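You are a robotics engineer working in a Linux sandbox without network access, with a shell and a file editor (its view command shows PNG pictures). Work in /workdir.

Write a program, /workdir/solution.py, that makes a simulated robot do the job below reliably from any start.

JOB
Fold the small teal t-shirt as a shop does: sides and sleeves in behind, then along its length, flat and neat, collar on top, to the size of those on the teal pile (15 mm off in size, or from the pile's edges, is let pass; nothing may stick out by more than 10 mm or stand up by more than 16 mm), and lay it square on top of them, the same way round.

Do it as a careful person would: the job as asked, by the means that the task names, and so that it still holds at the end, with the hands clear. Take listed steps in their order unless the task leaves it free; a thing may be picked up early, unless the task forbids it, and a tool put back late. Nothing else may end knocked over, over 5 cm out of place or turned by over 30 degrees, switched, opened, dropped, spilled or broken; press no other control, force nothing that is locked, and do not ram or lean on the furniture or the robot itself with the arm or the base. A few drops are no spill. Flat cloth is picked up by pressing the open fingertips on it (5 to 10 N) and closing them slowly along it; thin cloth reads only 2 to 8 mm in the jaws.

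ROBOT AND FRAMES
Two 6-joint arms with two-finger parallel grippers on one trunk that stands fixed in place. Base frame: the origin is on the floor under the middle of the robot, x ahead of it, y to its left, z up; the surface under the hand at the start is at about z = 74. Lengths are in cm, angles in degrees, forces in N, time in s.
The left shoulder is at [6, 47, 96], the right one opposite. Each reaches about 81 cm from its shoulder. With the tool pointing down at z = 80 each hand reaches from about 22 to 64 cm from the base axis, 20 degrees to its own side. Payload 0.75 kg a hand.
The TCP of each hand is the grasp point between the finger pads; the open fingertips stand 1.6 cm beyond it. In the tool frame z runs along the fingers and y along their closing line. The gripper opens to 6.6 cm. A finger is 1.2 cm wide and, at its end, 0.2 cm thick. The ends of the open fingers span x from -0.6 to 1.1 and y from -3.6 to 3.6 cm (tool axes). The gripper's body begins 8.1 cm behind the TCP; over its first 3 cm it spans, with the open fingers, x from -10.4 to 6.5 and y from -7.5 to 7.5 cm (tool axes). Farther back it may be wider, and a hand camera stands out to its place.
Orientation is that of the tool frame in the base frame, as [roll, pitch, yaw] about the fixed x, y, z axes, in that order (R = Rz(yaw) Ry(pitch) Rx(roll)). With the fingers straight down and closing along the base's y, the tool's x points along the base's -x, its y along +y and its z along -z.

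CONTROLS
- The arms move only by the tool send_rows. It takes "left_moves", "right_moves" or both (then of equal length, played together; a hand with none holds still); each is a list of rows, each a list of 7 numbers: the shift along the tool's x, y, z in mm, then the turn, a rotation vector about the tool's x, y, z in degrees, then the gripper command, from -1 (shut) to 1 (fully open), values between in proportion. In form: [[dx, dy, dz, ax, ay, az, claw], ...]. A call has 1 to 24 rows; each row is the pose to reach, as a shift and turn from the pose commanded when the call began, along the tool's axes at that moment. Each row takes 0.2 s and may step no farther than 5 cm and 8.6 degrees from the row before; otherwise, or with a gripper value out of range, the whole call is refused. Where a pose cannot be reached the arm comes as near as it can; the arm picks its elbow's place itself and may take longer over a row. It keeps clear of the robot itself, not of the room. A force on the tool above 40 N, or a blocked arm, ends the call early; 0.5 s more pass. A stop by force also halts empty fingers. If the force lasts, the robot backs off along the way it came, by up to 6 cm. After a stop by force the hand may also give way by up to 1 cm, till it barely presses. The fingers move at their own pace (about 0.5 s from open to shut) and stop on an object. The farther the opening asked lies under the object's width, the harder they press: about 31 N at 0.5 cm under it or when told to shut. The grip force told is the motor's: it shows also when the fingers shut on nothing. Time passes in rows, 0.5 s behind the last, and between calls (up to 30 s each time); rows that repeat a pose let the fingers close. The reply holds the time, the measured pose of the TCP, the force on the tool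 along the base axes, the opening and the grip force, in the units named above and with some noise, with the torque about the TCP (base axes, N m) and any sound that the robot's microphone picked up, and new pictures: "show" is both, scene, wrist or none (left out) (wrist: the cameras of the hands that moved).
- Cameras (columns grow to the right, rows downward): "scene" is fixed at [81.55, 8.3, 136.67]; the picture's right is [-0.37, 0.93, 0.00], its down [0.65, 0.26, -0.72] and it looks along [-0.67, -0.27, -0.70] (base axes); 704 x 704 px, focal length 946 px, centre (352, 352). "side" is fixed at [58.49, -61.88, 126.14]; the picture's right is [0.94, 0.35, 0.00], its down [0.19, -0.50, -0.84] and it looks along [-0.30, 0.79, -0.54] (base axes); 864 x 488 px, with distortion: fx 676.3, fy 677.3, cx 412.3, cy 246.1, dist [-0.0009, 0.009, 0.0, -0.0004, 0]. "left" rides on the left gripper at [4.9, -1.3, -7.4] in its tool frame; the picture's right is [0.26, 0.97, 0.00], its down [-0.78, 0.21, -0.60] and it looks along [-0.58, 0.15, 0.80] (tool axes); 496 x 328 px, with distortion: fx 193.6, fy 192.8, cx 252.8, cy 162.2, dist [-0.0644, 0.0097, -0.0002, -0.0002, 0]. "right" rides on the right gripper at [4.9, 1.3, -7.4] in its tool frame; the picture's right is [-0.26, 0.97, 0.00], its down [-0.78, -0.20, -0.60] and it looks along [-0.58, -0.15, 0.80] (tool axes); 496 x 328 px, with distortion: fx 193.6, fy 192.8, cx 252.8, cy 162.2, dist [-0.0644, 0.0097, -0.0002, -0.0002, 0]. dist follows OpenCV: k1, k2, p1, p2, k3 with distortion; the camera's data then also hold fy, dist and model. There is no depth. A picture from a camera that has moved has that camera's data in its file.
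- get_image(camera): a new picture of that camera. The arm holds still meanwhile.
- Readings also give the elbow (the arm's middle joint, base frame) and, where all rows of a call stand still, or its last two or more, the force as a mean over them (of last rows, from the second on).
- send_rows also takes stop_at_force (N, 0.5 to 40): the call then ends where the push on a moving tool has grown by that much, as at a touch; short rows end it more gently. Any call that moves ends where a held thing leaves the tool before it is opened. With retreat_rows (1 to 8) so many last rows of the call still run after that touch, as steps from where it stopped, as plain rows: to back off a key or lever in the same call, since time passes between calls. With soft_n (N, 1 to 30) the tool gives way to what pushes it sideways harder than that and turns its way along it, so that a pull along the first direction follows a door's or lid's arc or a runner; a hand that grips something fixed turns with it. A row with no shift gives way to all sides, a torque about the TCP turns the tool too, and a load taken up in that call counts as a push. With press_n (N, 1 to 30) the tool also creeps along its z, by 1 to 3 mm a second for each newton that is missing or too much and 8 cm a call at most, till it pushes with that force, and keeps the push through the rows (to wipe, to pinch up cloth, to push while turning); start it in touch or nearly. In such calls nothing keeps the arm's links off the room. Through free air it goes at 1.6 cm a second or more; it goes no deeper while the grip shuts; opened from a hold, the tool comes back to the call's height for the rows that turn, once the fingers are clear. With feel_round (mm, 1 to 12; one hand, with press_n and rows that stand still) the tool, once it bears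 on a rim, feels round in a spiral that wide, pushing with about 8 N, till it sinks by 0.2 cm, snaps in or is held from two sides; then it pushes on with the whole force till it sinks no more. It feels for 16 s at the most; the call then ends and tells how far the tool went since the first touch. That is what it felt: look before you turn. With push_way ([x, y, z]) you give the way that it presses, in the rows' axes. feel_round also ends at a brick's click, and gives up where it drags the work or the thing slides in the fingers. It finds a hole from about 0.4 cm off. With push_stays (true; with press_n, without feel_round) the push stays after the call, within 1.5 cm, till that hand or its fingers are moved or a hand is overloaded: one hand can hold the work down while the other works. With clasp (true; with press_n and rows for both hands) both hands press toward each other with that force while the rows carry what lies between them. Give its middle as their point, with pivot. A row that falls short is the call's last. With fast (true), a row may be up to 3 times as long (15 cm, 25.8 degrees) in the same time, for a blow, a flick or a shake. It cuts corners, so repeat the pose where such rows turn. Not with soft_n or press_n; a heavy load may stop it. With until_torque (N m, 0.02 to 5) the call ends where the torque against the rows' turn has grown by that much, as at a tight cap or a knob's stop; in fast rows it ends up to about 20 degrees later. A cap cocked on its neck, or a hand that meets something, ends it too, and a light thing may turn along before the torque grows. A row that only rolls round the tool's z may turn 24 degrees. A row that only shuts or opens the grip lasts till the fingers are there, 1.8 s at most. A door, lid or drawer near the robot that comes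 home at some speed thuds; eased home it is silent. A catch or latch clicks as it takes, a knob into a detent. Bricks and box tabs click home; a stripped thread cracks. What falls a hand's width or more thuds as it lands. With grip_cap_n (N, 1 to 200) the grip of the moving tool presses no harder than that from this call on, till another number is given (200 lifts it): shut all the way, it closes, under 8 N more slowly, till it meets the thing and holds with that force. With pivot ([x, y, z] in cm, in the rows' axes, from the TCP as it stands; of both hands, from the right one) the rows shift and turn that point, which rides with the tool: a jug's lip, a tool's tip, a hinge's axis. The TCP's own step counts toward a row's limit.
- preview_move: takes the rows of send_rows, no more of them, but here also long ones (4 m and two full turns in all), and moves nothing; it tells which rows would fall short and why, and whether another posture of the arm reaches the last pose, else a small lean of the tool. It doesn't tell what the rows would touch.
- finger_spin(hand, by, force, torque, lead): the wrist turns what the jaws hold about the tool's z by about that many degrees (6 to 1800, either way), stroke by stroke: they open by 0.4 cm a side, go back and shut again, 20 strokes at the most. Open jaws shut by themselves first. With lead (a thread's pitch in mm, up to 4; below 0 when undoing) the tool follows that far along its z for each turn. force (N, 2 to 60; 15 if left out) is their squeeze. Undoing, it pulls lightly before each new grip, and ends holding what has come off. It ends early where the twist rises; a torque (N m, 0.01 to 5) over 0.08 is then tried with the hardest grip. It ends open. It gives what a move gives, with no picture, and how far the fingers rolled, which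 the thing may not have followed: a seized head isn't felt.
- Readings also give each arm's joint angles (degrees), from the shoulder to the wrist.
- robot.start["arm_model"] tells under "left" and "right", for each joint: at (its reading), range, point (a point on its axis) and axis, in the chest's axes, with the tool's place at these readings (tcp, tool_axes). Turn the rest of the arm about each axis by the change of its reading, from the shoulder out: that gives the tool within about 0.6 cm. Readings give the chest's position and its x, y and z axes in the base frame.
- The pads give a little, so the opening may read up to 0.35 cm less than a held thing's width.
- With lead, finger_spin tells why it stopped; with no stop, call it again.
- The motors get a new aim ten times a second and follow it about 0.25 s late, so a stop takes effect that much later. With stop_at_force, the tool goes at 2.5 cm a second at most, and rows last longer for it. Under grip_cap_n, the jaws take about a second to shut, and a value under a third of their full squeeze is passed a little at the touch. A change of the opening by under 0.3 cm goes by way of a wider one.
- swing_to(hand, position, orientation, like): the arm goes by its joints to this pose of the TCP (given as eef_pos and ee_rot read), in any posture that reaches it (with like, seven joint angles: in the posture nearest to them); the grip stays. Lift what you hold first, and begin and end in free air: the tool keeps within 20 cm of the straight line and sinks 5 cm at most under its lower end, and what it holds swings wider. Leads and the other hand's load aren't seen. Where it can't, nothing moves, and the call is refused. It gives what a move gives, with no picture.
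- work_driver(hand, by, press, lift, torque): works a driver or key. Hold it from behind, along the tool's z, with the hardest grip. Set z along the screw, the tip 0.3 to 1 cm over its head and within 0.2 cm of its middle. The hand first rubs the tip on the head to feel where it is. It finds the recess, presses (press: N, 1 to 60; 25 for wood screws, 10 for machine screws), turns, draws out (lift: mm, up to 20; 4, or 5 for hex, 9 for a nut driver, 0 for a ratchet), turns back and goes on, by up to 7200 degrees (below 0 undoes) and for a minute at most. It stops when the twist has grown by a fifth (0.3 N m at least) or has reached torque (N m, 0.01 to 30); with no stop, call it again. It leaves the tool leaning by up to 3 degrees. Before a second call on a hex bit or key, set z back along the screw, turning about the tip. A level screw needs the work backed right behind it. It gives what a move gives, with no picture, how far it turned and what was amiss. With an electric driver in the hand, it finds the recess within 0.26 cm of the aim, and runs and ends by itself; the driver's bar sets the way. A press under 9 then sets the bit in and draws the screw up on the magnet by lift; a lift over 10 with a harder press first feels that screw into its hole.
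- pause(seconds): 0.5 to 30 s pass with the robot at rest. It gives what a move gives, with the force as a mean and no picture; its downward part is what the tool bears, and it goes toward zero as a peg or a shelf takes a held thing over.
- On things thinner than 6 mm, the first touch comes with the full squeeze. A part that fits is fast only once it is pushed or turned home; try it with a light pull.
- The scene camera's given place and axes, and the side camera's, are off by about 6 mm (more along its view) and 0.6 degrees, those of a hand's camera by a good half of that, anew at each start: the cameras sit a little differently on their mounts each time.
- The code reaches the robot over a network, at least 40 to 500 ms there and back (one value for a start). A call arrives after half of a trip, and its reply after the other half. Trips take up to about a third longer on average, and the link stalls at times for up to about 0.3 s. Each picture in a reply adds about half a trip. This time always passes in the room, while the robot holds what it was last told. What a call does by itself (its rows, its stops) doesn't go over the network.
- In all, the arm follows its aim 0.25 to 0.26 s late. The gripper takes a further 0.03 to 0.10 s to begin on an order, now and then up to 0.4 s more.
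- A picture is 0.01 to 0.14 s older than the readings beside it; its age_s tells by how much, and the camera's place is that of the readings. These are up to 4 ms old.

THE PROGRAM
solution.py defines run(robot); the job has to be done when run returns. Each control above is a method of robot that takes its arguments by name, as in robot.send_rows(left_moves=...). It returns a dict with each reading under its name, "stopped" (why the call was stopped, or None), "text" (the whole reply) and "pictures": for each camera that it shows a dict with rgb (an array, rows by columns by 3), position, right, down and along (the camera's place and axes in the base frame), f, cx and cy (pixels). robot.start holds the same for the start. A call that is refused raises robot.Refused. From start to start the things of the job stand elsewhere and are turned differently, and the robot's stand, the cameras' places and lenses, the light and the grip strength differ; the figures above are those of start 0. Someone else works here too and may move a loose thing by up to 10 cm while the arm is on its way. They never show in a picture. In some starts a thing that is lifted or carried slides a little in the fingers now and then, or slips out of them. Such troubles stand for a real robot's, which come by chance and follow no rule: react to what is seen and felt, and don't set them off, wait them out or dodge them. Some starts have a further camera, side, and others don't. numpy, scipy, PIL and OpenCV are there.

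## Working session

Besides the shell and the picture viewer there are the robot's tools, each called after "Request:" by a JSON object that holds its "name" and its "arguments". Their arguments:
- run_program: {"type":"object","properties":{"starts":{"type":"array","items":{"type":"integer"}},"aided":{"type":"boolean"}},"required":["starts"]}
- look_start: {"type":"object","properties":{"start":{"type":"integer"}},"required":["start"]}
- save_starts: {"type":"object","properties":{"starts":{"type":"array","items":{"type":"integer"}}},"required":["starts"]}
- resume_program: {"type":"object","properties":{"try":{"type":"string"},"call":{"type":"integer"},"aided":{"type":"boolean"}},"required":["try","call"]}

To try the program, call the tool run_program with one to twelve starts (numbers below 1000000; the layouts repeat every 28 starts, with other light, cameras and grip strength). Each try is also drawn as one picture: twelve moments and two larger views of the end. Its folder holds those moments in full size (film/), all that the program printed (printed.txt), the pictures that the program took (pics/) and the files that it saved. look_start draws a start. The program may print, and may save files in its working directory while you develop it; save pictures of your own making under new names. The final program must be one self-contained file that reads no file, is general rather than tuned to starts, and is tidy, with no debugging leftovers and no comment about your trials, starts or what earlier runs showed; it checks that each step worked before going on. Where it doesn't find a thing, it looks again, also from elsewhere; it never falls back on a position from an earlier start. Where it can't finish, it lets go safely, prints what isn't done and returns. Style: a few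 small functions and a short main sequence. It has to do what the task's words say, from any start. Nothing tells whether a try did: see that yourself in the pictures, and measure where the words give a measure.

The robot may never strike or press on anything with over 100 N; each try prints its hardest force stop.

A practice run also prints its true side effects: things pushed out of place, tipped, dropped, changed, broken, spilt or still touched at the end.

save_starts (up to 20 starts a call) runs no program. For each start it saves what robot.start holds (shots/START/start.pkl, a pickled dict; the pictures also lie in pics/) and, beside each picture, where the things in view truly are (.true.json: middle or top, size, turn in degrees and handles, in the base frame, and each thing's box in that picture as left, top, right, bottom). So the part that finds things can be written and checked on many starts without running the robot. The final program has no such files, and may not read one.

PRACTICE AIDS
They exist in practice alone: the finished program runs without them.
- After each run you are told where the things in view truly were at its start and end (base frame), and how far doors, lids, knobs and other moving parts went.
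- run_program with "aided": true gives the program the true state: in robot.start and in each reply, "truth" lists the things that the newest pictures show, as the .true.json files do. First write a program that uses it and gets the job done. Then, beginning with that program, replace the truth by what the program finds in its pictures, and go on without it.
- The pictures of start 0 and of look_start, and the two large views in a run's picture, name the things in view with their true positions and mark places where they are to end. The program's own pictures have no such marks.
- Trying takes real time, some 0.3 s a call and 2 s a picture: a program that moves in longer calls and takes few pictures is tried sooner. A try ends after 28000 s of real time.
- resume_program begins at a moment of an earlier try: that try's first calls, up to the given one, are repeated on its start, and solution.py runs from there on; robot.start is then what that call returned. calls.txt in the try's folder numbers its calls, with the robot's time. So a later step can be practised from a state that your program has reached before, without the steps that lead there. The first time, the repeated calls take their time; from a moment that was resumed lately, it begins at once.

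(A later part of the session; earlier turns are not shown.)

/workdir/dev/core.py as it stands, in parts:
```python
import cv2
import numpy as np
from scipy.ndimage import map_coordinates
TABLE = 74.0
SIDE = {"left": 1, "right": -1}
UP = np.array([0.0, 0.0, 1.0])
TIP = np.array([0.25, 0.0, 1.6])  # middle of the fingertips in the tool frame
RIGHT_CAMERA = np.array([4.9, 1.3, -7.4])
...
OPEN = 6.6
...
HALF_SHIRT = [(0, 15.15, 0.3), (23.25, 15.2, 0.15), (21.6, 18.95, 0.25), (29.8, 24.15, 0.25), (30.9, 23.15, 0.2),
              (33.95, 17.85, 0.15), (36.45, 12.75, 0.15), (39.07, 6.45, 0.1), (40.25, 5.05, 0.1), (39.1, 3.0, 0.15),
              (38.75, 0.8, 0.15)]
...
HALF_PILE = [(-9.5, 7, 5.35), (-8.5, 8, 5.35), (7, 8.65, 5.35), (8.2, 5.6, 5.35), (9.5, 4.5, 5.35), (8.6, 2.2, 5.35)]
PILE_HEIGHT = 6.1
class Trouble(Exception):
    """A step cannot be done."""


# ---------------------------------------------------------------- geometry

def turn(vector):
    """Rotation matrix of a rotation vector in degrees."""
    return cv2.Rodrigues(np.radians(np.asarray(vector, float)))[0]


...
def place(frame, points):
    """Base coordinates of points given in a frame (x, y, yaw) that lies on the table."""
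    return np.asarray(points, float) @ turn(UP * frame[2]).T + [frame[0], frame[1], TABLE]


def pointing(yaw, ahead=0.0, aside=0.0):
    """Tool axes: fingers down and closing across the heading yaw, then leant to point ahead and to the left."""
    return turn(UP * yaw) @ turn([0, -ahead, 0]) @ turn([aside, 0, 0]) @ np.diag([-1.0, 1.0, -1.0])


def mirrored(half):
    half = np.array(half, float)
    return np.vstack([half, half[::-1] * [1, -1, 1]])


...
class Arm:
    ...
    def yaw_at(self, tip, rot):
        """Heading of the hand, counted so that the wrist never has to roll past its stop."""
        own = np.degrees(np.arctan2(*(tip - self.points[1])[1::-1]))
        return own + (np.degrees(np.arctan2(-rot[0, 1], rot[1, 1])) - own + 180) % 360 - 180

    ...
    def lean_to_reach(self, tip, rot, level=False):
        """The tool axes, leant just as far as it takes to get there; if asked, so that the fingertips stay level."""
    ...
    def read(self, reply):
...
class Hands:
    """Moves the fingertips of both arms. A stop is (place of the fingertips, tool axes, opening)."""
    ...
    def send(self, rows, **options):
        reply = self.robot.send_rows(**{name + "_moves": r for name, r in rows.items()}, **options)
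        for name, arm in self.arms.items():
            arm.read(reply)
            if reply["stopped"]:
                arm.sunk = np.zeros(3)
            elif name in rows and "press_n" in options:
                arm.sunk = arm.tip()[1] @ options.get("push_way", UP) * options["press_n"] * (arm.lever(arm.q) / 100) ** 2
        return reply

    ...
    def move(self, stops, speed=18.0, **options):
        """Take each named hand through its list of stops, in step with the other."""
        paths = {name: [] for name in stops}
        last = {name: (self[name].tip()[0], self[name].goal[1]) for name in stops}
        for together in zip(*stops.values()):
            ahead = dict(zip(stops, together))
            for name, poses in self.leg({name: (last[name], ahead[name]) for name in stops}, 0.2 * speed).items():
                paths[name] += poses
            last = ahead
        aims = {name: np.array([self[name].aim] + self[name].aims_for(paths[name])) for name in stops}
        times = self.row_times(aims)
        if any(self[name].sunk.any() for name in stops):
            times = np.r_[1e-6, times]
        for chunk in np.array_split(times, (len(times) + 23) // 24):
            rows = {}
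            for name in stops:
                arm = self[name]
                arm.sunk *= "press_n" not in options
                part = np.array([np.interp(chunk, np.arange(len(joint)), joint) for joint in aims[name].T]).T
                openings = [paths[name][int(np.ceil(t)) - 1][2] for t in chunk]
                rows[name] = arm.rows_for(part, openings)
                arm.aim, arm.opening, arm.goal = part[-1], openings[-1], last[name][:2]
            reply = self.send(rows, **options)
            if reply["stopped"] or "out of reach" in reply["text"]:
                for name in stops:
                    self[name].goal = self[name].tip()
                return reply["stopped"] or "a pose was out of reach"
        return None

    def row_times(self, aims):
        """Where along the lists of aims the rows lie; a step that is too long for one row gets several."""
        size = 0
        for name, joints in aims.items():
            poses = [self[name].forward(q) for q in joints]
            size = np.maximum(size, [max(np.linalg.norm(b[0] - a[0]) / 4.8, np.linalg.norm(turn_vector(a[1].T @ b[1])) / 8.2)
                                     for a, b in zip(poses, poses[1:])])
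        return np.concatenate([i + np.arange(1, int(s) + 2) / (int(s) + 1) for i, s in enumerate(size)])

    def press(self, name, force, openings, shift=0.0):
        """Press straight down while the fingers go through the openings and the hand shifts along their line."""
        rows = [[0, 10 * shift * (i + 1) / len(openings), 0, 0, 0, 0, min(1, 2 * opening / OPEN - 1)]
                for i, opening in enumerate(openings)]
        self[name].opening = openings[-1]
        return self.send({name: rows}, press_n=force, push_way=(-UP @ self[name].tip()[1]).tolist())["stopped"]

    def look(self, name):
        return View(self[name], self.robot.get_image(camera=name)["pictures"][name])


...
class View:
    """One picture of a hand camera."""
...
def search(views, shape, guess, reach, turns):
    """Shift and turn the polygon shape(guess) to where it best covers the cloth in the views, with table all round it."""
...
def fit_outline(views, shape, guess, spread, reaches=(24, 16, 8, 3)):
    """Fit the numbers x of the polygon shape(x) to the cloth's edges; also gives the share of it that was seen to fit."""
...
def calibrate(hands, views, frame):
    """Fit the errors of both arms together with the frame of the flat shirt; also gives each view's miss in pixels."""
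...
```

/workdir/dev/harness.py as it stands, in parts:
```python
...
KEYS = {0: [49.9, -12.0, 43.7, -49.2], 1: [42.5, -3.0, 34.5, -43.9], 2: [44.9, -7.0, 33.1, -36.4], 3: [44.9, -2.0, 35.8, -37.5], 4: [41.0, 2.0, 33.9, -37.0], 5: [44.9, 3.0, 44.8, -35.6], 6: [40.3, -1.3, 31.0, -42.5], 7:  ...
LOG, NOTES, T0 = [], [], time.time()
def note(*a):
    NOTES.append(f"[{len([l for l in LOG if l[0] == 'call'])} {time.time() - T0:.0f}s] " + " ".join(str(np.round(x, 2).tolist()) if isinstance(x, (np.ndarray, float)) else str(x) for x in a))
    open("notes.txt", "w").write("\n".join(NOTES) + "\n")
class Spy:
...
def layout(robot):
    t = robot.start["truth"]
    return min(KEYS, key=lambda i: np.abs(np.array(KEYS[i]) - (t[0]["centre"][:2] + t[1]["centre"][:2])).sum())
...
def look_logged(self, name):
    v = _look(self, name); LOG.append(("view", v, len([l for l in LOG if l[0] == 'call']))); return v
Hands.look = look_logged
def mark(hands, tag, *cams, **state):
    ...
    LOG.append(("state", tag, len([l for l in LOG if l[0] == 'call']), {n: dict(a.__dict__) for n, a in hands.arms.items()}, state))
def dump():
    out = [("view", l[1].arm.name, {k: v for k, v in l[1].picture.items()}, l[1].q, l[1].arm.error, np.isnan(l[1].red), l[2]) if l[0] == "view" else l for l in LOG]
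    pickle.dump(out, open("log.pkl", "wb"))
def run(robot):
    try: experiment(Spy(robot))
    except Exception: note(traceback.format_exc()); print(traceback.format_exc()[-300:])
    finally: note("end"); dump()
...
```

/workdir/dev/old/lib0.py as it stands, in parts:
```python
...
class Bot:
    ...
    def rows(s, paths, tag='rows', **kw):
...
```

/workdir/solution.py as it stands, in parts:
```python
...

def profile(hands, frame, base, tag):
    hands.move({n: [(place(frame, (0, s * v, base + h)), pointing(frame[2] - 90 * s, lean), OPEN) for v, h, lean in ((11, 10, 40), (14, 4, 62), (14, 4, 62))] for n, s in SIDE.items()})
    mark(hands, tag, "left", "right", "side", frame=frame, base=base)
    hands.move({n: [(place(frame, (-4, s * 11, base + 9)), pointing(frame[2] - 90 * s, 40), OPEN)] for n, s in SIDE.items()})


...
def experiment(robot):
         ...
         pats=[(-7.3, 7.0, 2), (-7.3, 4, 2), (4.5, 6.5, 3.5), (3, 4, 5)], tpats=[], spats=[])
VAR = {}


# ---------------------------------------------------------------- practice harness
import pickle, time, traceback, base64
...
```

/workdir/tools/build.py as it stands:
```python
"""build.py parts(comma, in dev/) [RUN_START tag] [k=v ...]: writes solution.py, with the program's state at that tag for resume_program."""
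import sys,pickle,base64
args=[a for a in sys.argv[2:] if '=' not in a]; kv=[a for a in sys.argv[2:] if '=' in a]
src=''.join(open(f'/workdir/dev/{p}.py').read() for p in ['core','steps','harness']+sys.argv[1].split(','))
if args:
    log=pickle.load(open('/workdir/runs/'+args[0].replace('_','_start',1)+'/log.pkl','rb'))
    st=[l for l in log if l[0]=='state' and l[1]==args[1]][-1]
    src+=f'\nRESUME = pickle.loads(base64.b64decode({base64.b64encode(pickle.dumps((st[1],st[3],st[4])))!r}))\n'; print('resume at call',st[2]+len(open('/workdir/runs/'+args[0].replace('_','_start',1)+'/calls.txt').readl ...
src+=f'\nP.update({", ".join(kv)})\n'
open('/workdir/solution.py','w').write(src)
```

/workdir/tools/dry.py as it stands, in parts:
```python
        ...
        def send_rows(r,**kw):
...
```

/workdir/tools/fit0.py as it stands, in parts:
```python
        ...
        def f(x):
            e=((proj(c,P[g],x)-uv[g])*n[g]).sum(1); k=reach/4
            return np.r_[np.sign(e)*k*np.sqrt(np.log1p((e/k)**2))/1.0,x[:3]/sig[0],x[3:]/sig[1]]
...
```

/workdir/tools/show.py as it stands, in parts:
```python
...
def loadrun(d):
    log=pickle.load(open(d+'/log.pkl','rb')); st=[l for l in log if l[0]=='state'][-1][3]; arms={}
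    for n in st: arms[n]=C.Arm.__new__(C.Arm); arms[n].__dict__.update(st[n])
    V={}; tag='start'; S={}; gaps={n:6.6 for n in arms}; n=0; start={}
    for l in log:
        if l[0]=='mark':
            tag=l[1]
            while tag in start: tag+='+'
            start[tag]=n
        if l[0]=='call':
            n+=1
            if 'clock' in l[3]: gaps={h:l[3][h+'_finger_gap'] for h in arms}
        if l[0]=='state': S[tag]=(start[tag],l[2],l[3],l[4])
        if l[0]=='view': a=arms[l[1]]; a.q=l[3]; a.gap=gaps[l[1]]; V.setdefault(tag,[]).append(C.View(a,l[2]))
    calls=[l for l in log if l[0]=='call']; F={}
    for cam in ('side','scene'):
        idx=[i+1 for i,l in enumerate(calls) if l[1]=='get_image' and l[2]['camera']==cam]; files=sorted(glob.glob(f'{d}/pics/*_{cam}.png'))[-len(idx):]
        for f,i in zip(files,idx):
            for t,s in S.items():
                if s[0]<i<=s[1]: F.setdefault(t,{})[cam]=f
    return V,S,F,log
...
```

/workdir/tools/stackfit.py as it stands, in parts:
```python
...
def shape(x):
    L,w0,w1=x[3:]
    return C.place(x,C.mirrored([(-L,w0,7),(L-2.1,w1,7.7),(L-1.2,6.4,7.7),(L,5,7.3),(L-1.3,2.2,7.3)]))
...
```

```bash
cd /workdir && cp dev/steps.py dev/old/steps20.py && cp dev/core.py dev/old/core20.py && python3 - <<'E'
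c=open('dev/core.py').read()
def sub(a,b):
    global c
    assert c.count(a)==1,a
    c=c.replace(a,b)
sub('''    """A step cannot be done."""
''','''    """A step cannot be done."""


class Moved(Trouble):
    """The cloth no longer lies where it was seen."""
''')
sub('''        reply = self.robot.send_rows(**{name + "_moves": r for name, r in rows.items()}, **options)
''','''        try:
            reply = self.robot.send_rows(**{name + "_moves": r for name, r in rows.items()}, **options)
        except self.robot.Refused as refusal:
            reply = {**self.robot.pause(seconds=0.5), "stopped": str(refusal)}
''')
sub('''        """Take each named hand through its list of stops, in step with the other."""''','''        """Take each named hand through its list of stops, in step with the other; gives the reason for a halt."""''')
sub('''            if reply["stopped"] or "out of reach" in reply["text"]:
''','''            if reply["stopped"] or re.search(r"short by ([2-9]|\\d\\d)", reply["text"]):
''')
sub('import cv2\n','import re\n\nimport cv2\n')
sub('''    def row_times(self, aims):''','''    def go(self, stops, speed=18.0):
        """A move that has to get to its end; after a halt the hands try once more."""
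        halted = self.move(stops, speed) and self.move({name: way[-1:] for name, way in stops.items()}, 6)
        if halted:
            raise Trouble(f"the hands were halted ({halted})")

    def row_times(self, aims):''')
open('dev/core.py','w').write(c)

h=open('dev/harness.py').read()
h=h.replace('''LOG.append(("view", v, len([l for l in LOG if l[0] == 'call']))); return v''','''LOG.append(("view", name, {**v.picture, "rgb": cv2.imencode(".jpg", v.picture["rgb"], [1, 97, cv2.IMWRITE_JPEG_SAMPLING_FACTOR, cv2.IMWRITE_JPEG_SAMPLING_FACTOR_444])[1]}, v.q, None, None, len([l for l in LOG if l[0] == 'call']))); return v''')
i=h.index('def dump():'); j=h.index('def run(robot)')
h=h[:i]+'def dump(): pickle.dump(LOG, open("log.pkl", "wb"))\n'+h[j:]
h=h.replace('''def run(robot):
    try: experiment(Spy(robot))''','''_run = run
def run(robot):
    if "truth" in robot.start: P.update(VAR.get(layout(robot), {}))
    note(P)
    try: _run(Spy(robot))''')
h=h.replace('LOG, NOTES, T0','VAR = {}\n_print = print\ndef print(*a): note("PRINT", *a); _print(*a)\nLOG, NOTES, T0')
h+='''def profile(hands, frame, base, tag):
    hands.move({n: [(place(frame, (0, s * v, base + h)), pointing(frame[2] - 90 * s, lean), OPEN) for v, h, lean in ((11, 10, 40), (14, 4, 58), (14, 4, 58))] for n, s in SIDE.items()})
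    mark(hands, tag, "left", "right", "side", frame=frame, base=base)
    hands.move({n: [(place(frame, (-4, s * 11, base + 9)), pointing(frame[2] - 90 * s, 40), OPEN)] for n, s in SIDE.items()})
'''
open('dev/harness.py','w').write(h)
s=open('tools/show.py').read()
s=s.replace("V.setdefault(tag,[]).append(C.View(a,l[2]))","V.setdefault(tag,[]).append(C.View(a,l[2] if l[2]['rgb'].ndim==3 else {**l[2],'rgb':cv2.imdecode(l[2]['rgb'],1)}))")
open('tools/show.py','w').write(s)
E
cat > dev/steps.py <<'E'


# ---------------------------------------------------------------- finding things

# Where the left hand looks from (x, y, z, yaw, lean ahead, lean aside); the right hand mirrors it.
SURVEY = [(36, 12, 106, 0, -10, 0), (33, 2, 96, 75, 0, 0), (52, 4, 92, 50, 0, -25), (48, 13, 86, 10, -5, 0),
          (38, 24, 94, -45, 25, 0), (29, 8, 87, -70, 0, 0), (42, 4, 94, -160, 0, 0), (44, 10, 100, -90, 0, 0)]
OVERVIEWS = [[(35, 11, 98, 75, -10, 0), (53, 11, 95, 75, -12, 0)],
             [(45, 14, 102, 20, -10, 0), (30, 14, 100, 20, -5, 0)]]
PARK = (38, 32, 100, -30, 0, 0)
NEAREST = 27.3  # at a smaller x, a hand meets the robot's body


def posed(name, spec):
    x, y, z, yaw, ahead, aside = spec
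    return np.array([x, SIDE[name] * y, z], float), pointing(SIDE[name] * yaw, ahead, SIDE[name] * aside), OPEN


def park(hands):
    hands.move({name: [posed(name, PARK)] for name in SIDE})


def shirt_outline(x):
    """x: the frame at the middle of the hem, then for each folded side, right first, its width at hem and shoulder."""
    left, right = (np.array([(0, fold[0], 0.6), (41.75 - 0.416 * fold[1], fold[1], 0.5)] + HALF_SHIRT[7:]
                            if len(fold) else HALF_SHIRT) for fold in (x[5:7], x[3:5]))
    return place(x, np.vstack([left, right[::-1] * [1, -1, 1]]))


def packet_outline(x):
    """x: the frame at the middle of the folded shirt, half its length, and half its width at fold and collar."""
    return place(x, mirrored([(-x[3], x[4], 1), (x[3], x[5], 0.8)]))


def pile_outline(x):
    return place(x, mirrored(HALF_PILE))


def stacked_outline(x):
    """x: as for packet_outline, of the shirt on the pile."""
    return place(x, mirrored([(-x[3], x[4], 7), (x[3] - 2.1, x[5], 7.7), (x[3] - 1.2, 6.4, 7.7), (x[3], 5, 7.3),
                              (x[3] - 1.3, 2.2, 7.3)]))


def survey(hands):
    """Find the flat shirt, and learn from its outline how far the arms are off their readings."""
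    for _ in range(3):
        park(hands)
        views = []
        for name in SIDE:
            for spec in SURVEY + [PARK]:
                hands.move({name: [posed(name, spec)] * 2})
                views.append(hands.look(name))
        frame = search(views, shirt_outline, np.array([25.0, 0, 0]), 30, range(-180, 180, 4))
        frame, misses = calibrate(hands, views, frame)
        note("survey", frame, np.array(misses), hands["left"].error, hands["right"].error)
        if np.percentile(misses, 80, method="lower") < 1:
            return frame
        for arm in hands.arms.values():
            arm.error = 0 * arm.error
    raise Trouble("no flat teal shirt was found")


def look_over_table(hands, _, attempt):
    views = []
    for spec in OVERVIEWS[attempt]:
        hands.move({name: [posed(name, spec)] * 2 for name in SIDE})
        views += [hands.look(name) for name in SIDE]
    return views


def look_over_pile(hands, frame, attempt):
    views = []
    for ahead, aside, yaw in ((6, 0, -70), (0, -6, -10), (0, 6, 20), (-6, 0, 90)):
        rot = pointing(yaw + 30 * attempt, -12)
        camera = np.array([max(frame[0] + ahead, NEAREST), frame[1] + aside, TABLE + 30 + 2 * attempt])
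        hands.move({"right": [(camera + rot @ (TIP - RIGHT_CAMERA), rot, OPEN)] * 2})
        views.append(hands.look("right"))
    return views


def locate(hands, what, shape, guess, look=look_over_table, reach=12, turns=(0,)):
    """The numbers x with which shape(x) fits the thing near the guess; looks again from elsewhere if it fits poorly."""
    x = guess = np.array(guess, float)
    views, spread = [], np.r_[5, 5, 10, np.full(len(x) - 3, 2.5)]
    mark(hands, "ov " + tagged(what, x))
    for attempt, least in enumerate((0.8, 0.55)):
        views += look(hands, x, attempt)
        starts = [search(views, shape, guess, reach + 8 * attempt, range(angle - 21, angle + 22, 3)) for angle in turns]
        fits = [fit_outline(views, shape, start, spread) for start in starts]
        x, share = max(fits, key=lambda fit: fit[1])
        note("fit", tagged(what, x), x, np.array([f[1] for f in fits]), "guess", guess[:3], "start", starts[0][:3])
        if share > least:
            mark(hands, "fit " + tagged(what, x), outline=shape(x), x=x)
            return x
    raise Trouble(f"the {what} is not to be seen in its proper shape")


# ---------------------------------------------------------------- handling

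def raised(stop, height):
    return (stop[0] + UP * height, *stop[1:])


def heading(yaw):
    return turn(UP * yaw)[:, 0]


def is_near(frame, goal, distance, angle):
    return np.linalg.norm(frame[:2] - goal[:2]) < distance and abs(frame[2] - goal[2]) < angle


def drag(hands, start, goal, contacts):
    """Press the fingertips on the cloth, slide it to the goal, then turn it; gives the frame that the hands got to.

    A contact is a stop in the cloth's frame.
    """
    def stop(name, frame):
        spot, rot, opening = contacts[name]
        tip = place(frame, spot)
        return tip, hands[name].lean_to_reach(tip - 2 * UP, turn(UP * frame[2]) @ rot, level=True), opening

    ways = {name: [stop(name, frame) for frame in (start, np.r_[goal[:2], start[2]], goal)] for name in contacts}
    hands.go({name: [raised(way[0], height) for height in (10, 4, 0.8)] for name, way in ways.items()})
    hands.move({name: [(*hands[name].tip(), way[0][2])] * 6 for name, way in ways.items()}, press_n=3)
    hands.move({name: [(np.r_[tip[:2], hands[name].tip()[0][2]], rot, opening) for tip, rot, opening in way[1:]]
                for name, way in ways.items()}, speed=5, press_n=3)
    mark(hands, "dragged")
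    left = hands["left"]
    yaw = start[2] + left.yaw_at(*left.tip()) - left.yaw_at(*ways["left"][0][:2])
    reached = np.r_[place((*left.tip()[0][:2], yaw), -np.array(contacts["left"][0]))[:2], yaw]
    hands.go({name: [(hands[name].tip()[0] + (0, aside * SIDE[name], height), hands[name].tip()[1], way[0][2])
                     for aside, height in ((0, 2), (0, 6), (9, 13))] for name, way in ways.items()})
    return reached


def pat(hands, frame, height, spots):
    """Press the cloth flat with both hands; a spot is (along it, to either side of its middle, opening)."""
    for along, across, opening in spots:
        stops = {name: (place(frame, (along, side * across, height)), pointing(frame[2] - 90 * side, 48), opening)
                 for name, side in SIDE.items()}
        hands.go({name: [raised(stop, 4), stop] for name, stop in stops.items()}, 12)
        hands.move({name: [(*hands[name].tip(), opening)] * 7 for name in SIDE},
                   press_n=3, push_way=(-UP @ pointing(0, 48)).tolist())
        mark(hands, "pat")
        hands.go({name: [raised(stop, 4)] for name, stop in stops.items()}, 10)
        mark(hands, "patup", "left")


class Grip:
    """A pinch at the cloth's edge: one fingertip stands bite inside it, the other comes over the table from outside.

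    The hand has the heading yaw; outside is to its left if side is 1, and to its right if it is -1.
    It leans ahead by lean, and dips its outer finger by dip. With all layers in the jaws, they read more than least.
    """

    def __init__(self, arm, edge, yaw, side, bite, least=0.12, lean=0.0, dip=2.5):
        self.arm, self.name, self.edge, self.side = arm, arm.name, edge, side
        self.bite, self.least, self.dip = bite, least, dip
        self.rot, self.ahead, self.out = pointing(yaw, lean), heading(yaw), heading(yaw + 90 * side)

    def spot(self):
        """Where the inner fingertip stands."""
        return np.r_[(self.edge - self.out * self.bite)[:2], TABLE]

    def stop(self):
        span = self.bite + 1.3
        away = (self.edge - self.arm.points[1]) * [1, 1, 0]
        tip = self.spot() + self.out * span / 2 - 0.25 * away / np.linalg.norm(away)
        rot = self.rot
        for spot in (tip - UP, self.spot()):
            rot = self.arm.lean_to_reach(spot, rot, level=True)
        return tip, turn(-self.ahead * self.side * self.dip) @ rot, span

    def hover(self):
        return (*raised(self.stop(), 8)[:2], OPEN)

    def find_edge(self, view):
        steps = np.arange(-3.5, 3.5, 0.05)
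        lines = self.edge + steps[:, None, None] * self.out + np.linspace(-0.4, 0.4, 5)[:, None] * self.ahead
        shift = steps[np.cumsum(view.cloth(lines).sum(1)).argmax()]
        note("edge shift", shift)
        if abs(shift) > 3:
            raise Moved("the shirt does not stay where it was seen")
        self.edge = self.edge + shift * self.out

    def holds(self):
        return 0.07 < self.arm.gap < 1.8


def pinch(hands, grip):
    """Gather the cloth against the inner fingertip; bite deeper if the fingers get too little of it."""
    name, arm = grip.name, grip.arm
    for attempt in range(4):
        if arm.tip()[0][2] < TABLE + 3:
            hands.move({name: [(*raised(arm.tip(), 1), 0)] * 2})
            release(hands, {name: grip.out})
        hands.go({name: [grip.hover()] * 2})
        mark(hands, "hover " + name)
        grip.find_edge(hands.look(name))
        hands.go({name: [raised(grip.stop(), height) for height in (5, 3, grip.edge[2] - TABLE + 0.6)]}, 10)
        hands.press(name, 4, [arm.opening] * 6)
        mark(hands, "pressed " + name, name)
        for _ in range(3):
            steps = list(np.linspace(arm.gap, 0, int(arm.gap / 0.32) + 1)[1:]) + [0, 0]
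            if not hands.press(name, 4, steps, -0.65 * grip.side * arm.gap):
                break
        mark(hands, "pinched " + name, name)
        if grip.holds() and (arm.gap >= grip.least or attempt > 1):
            return
        grip.bite += 0.4
    raise Trouble(f"the {name} hand gets no hold of the cloth")


def follow(hands, grips, stop, points, speed=10):
    """Take the hands through stop(grip, *point) for all points, going on after a halt; tells if they still hold."""
    for _ in range(4):
        ways = {grip.name: [stop(grip, *point) for point in points] for grip in grips}
        halted = hands.move(ways, speed)
        held = all(grip.holds() for grip in grips)
        if not halted or not held:
            return held
        nearest = np.argmin([np.linalg.norm(tip - grips[0].arm.tip()[0]) for tip, _, _ in ways[grips[0].name]])
        points = points[min(nearest + 1, len(points) - 1):]
    raise Trouble(f"the hands keep being halted ({halted})")


def lift(hands, grips, stop, points):
    """Pinch and raise the cloth; if a hand loses it, lay it back and take hold again."""
    for _ in range(3):
        for grip in grips:
            if not grip.holds():
                pinch(hands, grip)
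        if follow(hands, grips, stop, points):
            return
        hands.move({grip.name: [(grip.spot() + UP * (0.8 if grip.holds() else 5), grip.stop()[1], 0)]
                    for grip in grips}, 10)
        for grip in grips:
            grip.bite += 0 if grip.holds() else 0.4
    raise Trouble("the cloth keeps slipping from the fingers")


def carry(hands, grips, stop, points, speed=10):
    if not follow(hands, grips, stop, points, speed):
        raise Trouble("the cloth slipped from the fingers")


def release(hands, outs, opening=2.6):
    """Open the fingers and brush the pinched edge out flat, each hand in its direction."""
    hands.go({name: [(hands[name].goal[0] + out * far + UP * high, hands[name].goal[1], opening)
                     for far, high in ((0.2, 0.1), (0.9, 0.3), (2.9, 1.1), (3, 6))] for name, out in outs.items()}, 7)


def let_go(hands):
    """Lower what the hands hold, open them and take them clear."""
    ways = {}
    for name, arm in hands.arms.items():
        tip, rot = arm.tip()
        if arm.opening == 0:
            tip[2] = min(tip[2], TABLE + PILE_HEIGHT + 4)
        ways[name] = [(tip, rot, arm.opening)] + [(tip + UP * height, rot, 4) for height in (0, 0, 1, 8)]
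    hands.move(ways, 8)
    park(hands)


# ---------------------------------------------------------------- folding

WORK_PLACE = np.array([27.2, 0.6, 0.0])  # frame of the shirt at which both hands reach its hem and its sleeves
PACKET_PLACE = np.array([38.0, 11.0, 180.0])
HALF_WIDTH = 8.4


def slide_shirt(hands, shirt):
    """Draw the shirt to the work place by its leading edge, so that it stays smooth: first sideways, then lengthways."""
    for _ in range(5):
        if is_near(shirt, WORK_PLACE, 1.7, 3):
            return shirt
        way, goal, flat = WORK_PLACE[:2] - shirt[:2], WORK_PLACE, len(shirt) == 3
        if flat and abs(way[1]) < 5:
            along = 22 + 10 * way[0] / max(4, np.linalg.norm(way))
            contacts = {name: ((along, 13 * side, 0.1), pointing(-40 * side), 4) for name, side in SIDE.items()}
        else:
            side = 1 if way[1] > 0 else -1
            far, near = ("left", "right")[::side]
            contacts = {far: ((31, side * (14 if flat else 5), 0.1), pointing(-60 * side), 4),
                        near: ((10, side * (10 if flat else 3), 0.1), pointing(80 * side), 4)}
            if flat and abs(way[0]) > 0.6 * abs(way[1]):
                goal = np.r_[shirt[0], goal[1:]]
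        shirt = locate(hands, "shirt", shirt_outline, np.r_[drag(hands, shirt, goal, contacts), shirt[3:]])
    raise Trouble("the shirt does not slide to where both hands reach it")


def check_sizes(found, wanted):
    if np.abs(found[3:] - wanted).max() > 2.2:
        raise Trouble("a fold has not come to lie where it should")
    return found


def fold_side(hands, shirt, side):
    """Fold one side in, with one hand at its cuff and the other at the corner of the hem.

    The hem goes in farther than the sleeve, as it spreads again when the shirt is turned over.
    """
    far, near = ("left", "right")[::side]
    yaw, inward = shirt[2], heading(shirt[2] - 90 * side)
    cuff = Grip(hands[far], place(shirt, (27.5, 22.7 * side, 0.3)), yaw + 32 * side, side, P["sb"])
    hem = Grip(hands[near], place(shirt, (P["hu"], 15.15 * side, 0.3)), yaw + 30 * side, side, P["hb"])

    def stop(grip, share, up):
        crease = place(shirt, (0, side * (P["hfold"] if grip is hem else P["cfold"]), 0))
        reach = (crease - grip.spot()) @ inward
        tip = grip.spot() + inward * 2 * share * reach + UP * (0.3 + up * reach)
        if grip is hem:
            tilt = turn([P["roll"] * side * share, 0, 0]) @ turn(UP * -33 * side * share)
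            return tip + UP * 0.7 * share, tilt @ grip.stop()[1], 0
        return tip + UP * (P["lay"] + 0.4 * side) * share, pointing(yaw + 32 * side * (1 - 2 * share)), 0

    hands.go({far: [raised(cuff.hover(), 6), cuff.hover()],
              near: [(np.array([33, -10 * side, 92]), *hem.hover()[1:]), hem.hover()]})
    lift(hands, [cuff, hem], stop, [(0.1, 0.35), (0.3, 0.65), (0.5, 0.76)])
    follow(hands, [cuff, hem], stop, [(0.725, 0.42), (0.9, 0.08), (1, 0)])
    mark(hands, "laid", "left", "right")
    release(hands, {far: heading(yaw - 125 * side), near: inward})
    hands.go({name: [(hands[name].goal[0] + [0, 20 * own, 8], pointing(0), OPEN)] for name, own in SIDE.items()})
    return check_sizes(locate(hands, "shirt", shirt_outline, np.r_[shirt, HALF_WIDTH, HALF_WIDTH]), HALF_WIDTH)


def fold_length(hands, strip):
    """Flatten the side folds, then lay the hem on the collar, holding it by both corners."""
    yaw, ahead = strip[2], heading(strip[2])
    widths = {"right": strip[3:5], "left": strip[5:7]}
    grips = [Grip(hands[name], place(strip, (0, side * (widths[name][0] - P["lin"]), 0.4)), yaw - 120 * side, -side,
                  P["lb"], least=0.17, lean=38, dip=3) for name, side in SIDE.items()]
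    hem_middle, shoulder_middle = (widths["left"] - widths["right"]) / 2
    skew = heading(yaw + 90) * (shoulder_middle - hem_middle)

    def stop(grip, share, up):
        reach = (place(strip, (P["uf"], 0, 0)) - grip.spot()) @ ahead
        tip = grip.spot() + share * (2 * reach * ahead + skew + UP * 2.2) + UP * up * reach
        return tip, turn(UP * -60 * grip.side * share) @ grip.stop()[1], 0

    beside = {name: [posed(name, (50, 18, 92, -40, 10, 0))] for name in SIDE}
    hands.go(beside)
    pat(hands, strip, 1.2, P["spats"])
    hands.go({grip.name: [(grip.hover()[0] + [4, 6 * SIDE[grip.name], 2], *grip.hover()[1:]), grip.hover()]
              for grip in grips})
    lift(hands, grips, stop, [(0.05, 0.2), (0.25, 0.55), (0.5, 0.85)])
    follow(hands, grips, stop, [(0.65, 0.8), (0.825, 0.45), (0.94, 0.17), (1, 0)])
    mark(hands, "laid3", "left", "right")
    release(hands, {name: heading(yaw + 30 * side) for name, side in SIDE.items()})
    hands.go(beside)
    middle, size = place(strip, (30, shoulder_middle, 0)), [9.8, HALF_WIDTH, HALF_WIDTH]
    return check_sizes(locate(hands, "folded shirt", packet_outline, [*middle[:2], yaw, *size]), size)


def turn_packet(hands, packet):
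    """Slide the folded shirt round till its fold lies ahead, so that turning it over brings the collar ahead."""
    for _ in range(5):
        if is_near(packet, PACKET_PLACE, 2.5, 7):
            return packet
        goal = np.r_[PACKET_PLACE[:2], packet[2] + np.clip(PACKET_PLACE[2] - packet[2], -110, 110)]
        park(hands)
        reached = drag(hands, packet, goal, {"left": (UP * 1.5, pointing(-50 - packet[2]), OPEN)})
        packet = locate(hands, "folded shirt", packet_outline, np.r_[reached, packet[3:]])
    raise Trouble("the folded shirt does not slide round")


# ---------------------------------------------------------------- stacking

def find_pile(hands):
    """Search the table to the right of the work place for the pile, turned any way."""
    park(hands)
    return locate(hands, "pile", pile_outline, [38, -43, 0], look_over_pile, 22, range(-135, 181, 45))


def travel(pile, goal):
    """How far the pile goes toward its collar and to its left, and how far it turns, on an arc to the goal."""
    return turn(-UP * (pile[2] + goal[2]) / 2) @ (goal[:3] - pile[:3])


def shared_place(pile):
    """The frame within reach of both hands to which the pile is shoved most easily."""
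    places = [np.array([x, -17.0, yaw]) for x in range(35, 43) for yaw in range(-8, 21, 2)]
    return min(places, key=lambda goal: abs(travel(pile, goal)[0]) + 0.3 * abs(goal[0] - 38) + 0.05 * abs(goal[2] - 8))


def shove(hands, pile, goal):
    """Push the lowest shirt of the pile from its side along an arc, allowing for the fingers' slip along that side."""
    arm = hands["right"]
    forward, leftward, angle = travel(pile, goal)
    side, slip = -np.sign(leftward), np.clip(0.5 * forward, -3, 3)
    along = np.clip((53 * np.radians(angle) + 9 * side * forward) / leftward - slip / 2, -3.5, 3)
    along = max(along, NEAREST - place(pile, (0, 12 * side, 0))[0])
    way = []
    for t in np.linspace(-3 / abs(leftward), 1, 7):
        chord = turn(UP * angle * (t - 1) / 2) @ (goal - pile[:3]) * np.sinc(t * angle / 360) / np.sinc(angle / 360)
        frame = pile[:3] + t * np.r_[chord[:2], angle]
        tip = place(frame, (along + t * slip, 9 * side, 1))
        way.append((tip, arm.lean_to_reach(tip, pointing(frame[2] - 90 * side, 40), level=True), OPEN))
    if not hands.move({"right": [raised(way[0], height) for height in (15, 3, 1, 0)]}):
        hands.move({"right": way[1:]}, 6)
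    mark(hands, "shoved", "side")
    note("along", along, "goal", goal)
    tip, rot = arm.tip()
    hands.go({"right": [(tip + 2 * heading(goal[2] + 90 * side) + UP * height, rot, OPEN) for height in (1, 15)]})


def move_pile(hands, pile, goal, shape, distance, angle):
    """Shove the pile till it is that near to the goal; a miss along its length takes a stroke aside and one back."""
    for _ in range(4):
        if is_near(pile, goal, distance, angle):
            return pile
        forward, leftward, _ = travel(pile, goal)
        aside = np.r_[place(goal, (0, 12 * np.sign(-30 - goal[1]), 0))[:2], goal[2]]
        aim = goal if abs(leftward) > max(2, 2 * abs(forward)) else aside
        shove(hands, pile, aim)
        pile = locate(hands, "pile", shape, np.r_[aim, pile[3:]], look_over_pile)
    raise Trouble("the pile does not slide")


def stack(hands, packet, pile):
    """Lift the folded shirt by its fold, lay it on the pile the other side up, and pat it flat."""
    edge = np.r_[place(packet, (-packet[3], 0, 0))[:2], packet[2] - 180]
    grips = [Grip(hands[name], place(edge, (0, P["tv"] * side, 1)), edge[2] - 90 * side, side,
                  P["tb"], least=0.42, lean=30, dip=4) for name, side in SIDE.items()]

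    def stop(grip, frame, along, height, pitch=0):
        rot = turn(UP * frame[2]) @ turn([0, -pitch, 0]) @ pointing(-90 * grip.side, 30)
        if frame is pile:
            return place(pile, (along + grip.bite, P["tv"] * grip.side, PILE_HEIGHT + height)), rot, 0
        return place(edge, (along - grip.bite, P["tv"] * grip.side, height)), rot, 0

    mark(hands, "ready", x=packet, pile=pile)
    hands.go({grip.name: [raised(grip.hover(), 8), grip.hover()] for grip in grips})
    lift(hands, grips, stop, [(edge, -1, 3), (edge, -6, 8)])
    carry(hands, grips, stop, [(edge, -10, 15), (edge, -10, 25), (pile, 9, 22)])
    mark(hands, "hung", "side", "left", "right")
    carry(hands, grips, stop, [(pile, 8, 17.8), (pile, 6, 15.8), (pile, 1, 12.8)], 8)
    follow(hands, grips, stop, [(pile, -4, 8.2, 8), (pile, -8, 4.3, 8), (pile, P["end"], 1.8, 8)], 7)
    mark(hands, "placed", "side", "left", "right")
    release(hands, {name: -heading(pile[2]) for name in SIDE}, 3.5)
    mark(hands, "poured", "left")
    pat(hands, pile, PILE_HEIGHT + 1.8, P["pats"])
    profile(hands, pile, PILE_HEIGHT, "patted")
    park(hands)
    return locate(hands, "shirt on the pile", stacked_outline, np.r_[pile, 10, 8, 9], look_over_pile)


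def check_square(top, pile):
    forward, leftward, angle = travel(pile, top)
    off = max(abs(forward) + abs(top[3] - 10), abs(leftward) + abs(max(top[4:]) - 9))
    if off > 1.5 or abs(angle) > 8:
        print(f"Not done: the shirt lies {off:.1f} cm off the pile's edges and {abs(angle):.0f} degrees askew.")


# ---------------------------------------------------------------- the job

def fetch_shirt(hands, shirt):
    return slide_shirt(hands, locate(hands, "shirt", shirt_outline, shirt))


def fetch_packet(hands, packet):
    return turn_packet(hands, locate(hands, "folded shirt", packet_outline, packet))


def persist(hands, step, fetch, cloth, *more):
    """Do the step; if the cloth turns out to have been moved, fetch it back and begin the step again."""
    for _ in range(2):
        try:
            return step(hands, cloth, *more)
        except Moved:
            let_go(hands)
            cloth = fetch(hands, cloth)
    return step(hands, cloth, *more)


def fold_shirt(hands):
    shirt = slide_shirt(hands, survey(hands))
    for side in (-1, 1):
        shirt = persist(hands, fold_side, fetch_shirt, shirt, side)
    return turn_packet(hands, persist(hands, fold_length, fetch_shirt, shirt))


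def put_on_pile(hands, packet):
    """Only one hand reaches the pile, so it is slid to where both do, and back afterwards."""
    home = find_pile(hands)
    pile = move_pile(hands, home, shared_place(home), pile_outline, 2.5, 10)
    top = persist(hands, stack, fetch_packet, packet, pile)
    check_square(top, pile)
    move_pile(hands, np.r_[pile, top[3:]], home, stacked_outline, 4, 20)


def run(robot):
    hands = Hands(robot)
    left_to_do = "folding the shirt and laying it on the pile"
    try:
        packet = fold_shirt(hands)
        left_to_do = "laying the shirt on the pile, with the pile in its place"
        put_on_pile(hands, packet)
        park(hands)
        mark(hands, "done", "side", "scene")
    except (Trouble, robot.Refused) as trouble:
        print(f"Not done: {left_to_do}; {trouble}.")
        let_go(hands)
E
cat >> dev/harness.py <<'E'
def tagged(what, x):
    if what == "shirt": return {3: "shirt", 5: "side-1", 7: "side1"}[len(x)]
    return {"folded shirt": "packet" if abs(x[2]) < 40 else "turned", "shirt on the pile": "stack"}.get(what, what)
P = dict(cfold=9.6, hfold=8.6, roll=22, sb=1.6, hu=1.7, hb=1.5, lay=1.7, lin=1.1, lb=1.8, uf=20.55, tv=6, tb=3, end=-10,
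         spats=[(33, 7.2, 5), (27, 4, 4), (11.5, 7, 5), (3.5, 6.8, 4)],
         pats=[(-7.3, 6.8, 2), (-7.3, 3, 2), (-1.5, 6.5, 4), (5, 6.5, 3.5), (5, 3, 3.5), (-1, 3, 4)])
E
cat > dev/v21.py <<'E'
S = [(11.5, 7, 5), (3.5, 6.8, 4)]
VAR = {27: dict(spats=S), 0: dict(spats=S), 9: dict(tv=5.5), 13: dict(tv=5.5, spats=S), 3: dict(tb=3.6, end=-10.3), 24: dict(tb=3.6, end=-10.3, spats=S)}
E
python3 tools/build.py v21 && (python3 tools/dry.py 27 0 9 13 3 24 > /tmp/d1 2>&1 & python3 tools/dry.py 15 22 25 12 20 4 > /tmp/d2 2>&1; wait; cat /tmp/d1 /tmp/d2)
```

```text
27 sim time 487 [305 12s]       pile [[32.7, -47.5, 79.1 
0 sim time 489 [305 13s]       pile [[43.7, -49.2, 79.1 
9 sim time 499 [313 13s]       pile [[34.9, -47.1, 79.1 
13 sim time 487 [305 12s]       pile [[44.8, -47.9, 79.1 
3 sim time 492 [310 12s]       pile [[35.8, -37.5, 79.1 
24 sim time 489 [305 13s]       pile [[43.6, -45.5, 79.1 
15 sim time 501 [313 14s]       pile [[42.1, -48.8, 79.1 
22 sim time 502 [313 11s]       pile [[34.7, -52.2, 79.1 
25 sim time 502 [313 12s]       pile [[50.4, -49.1, 79.1 
12 sim time 490 [310 13s]       pile [[45.5, -37.9, 79.1 
20 sim time 491 [311 11s]       pile [[31.5, -41.1, 79.1 
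4 sim time 490 [310 13s]       pile [[33.9, -37.0, 79.1 
```

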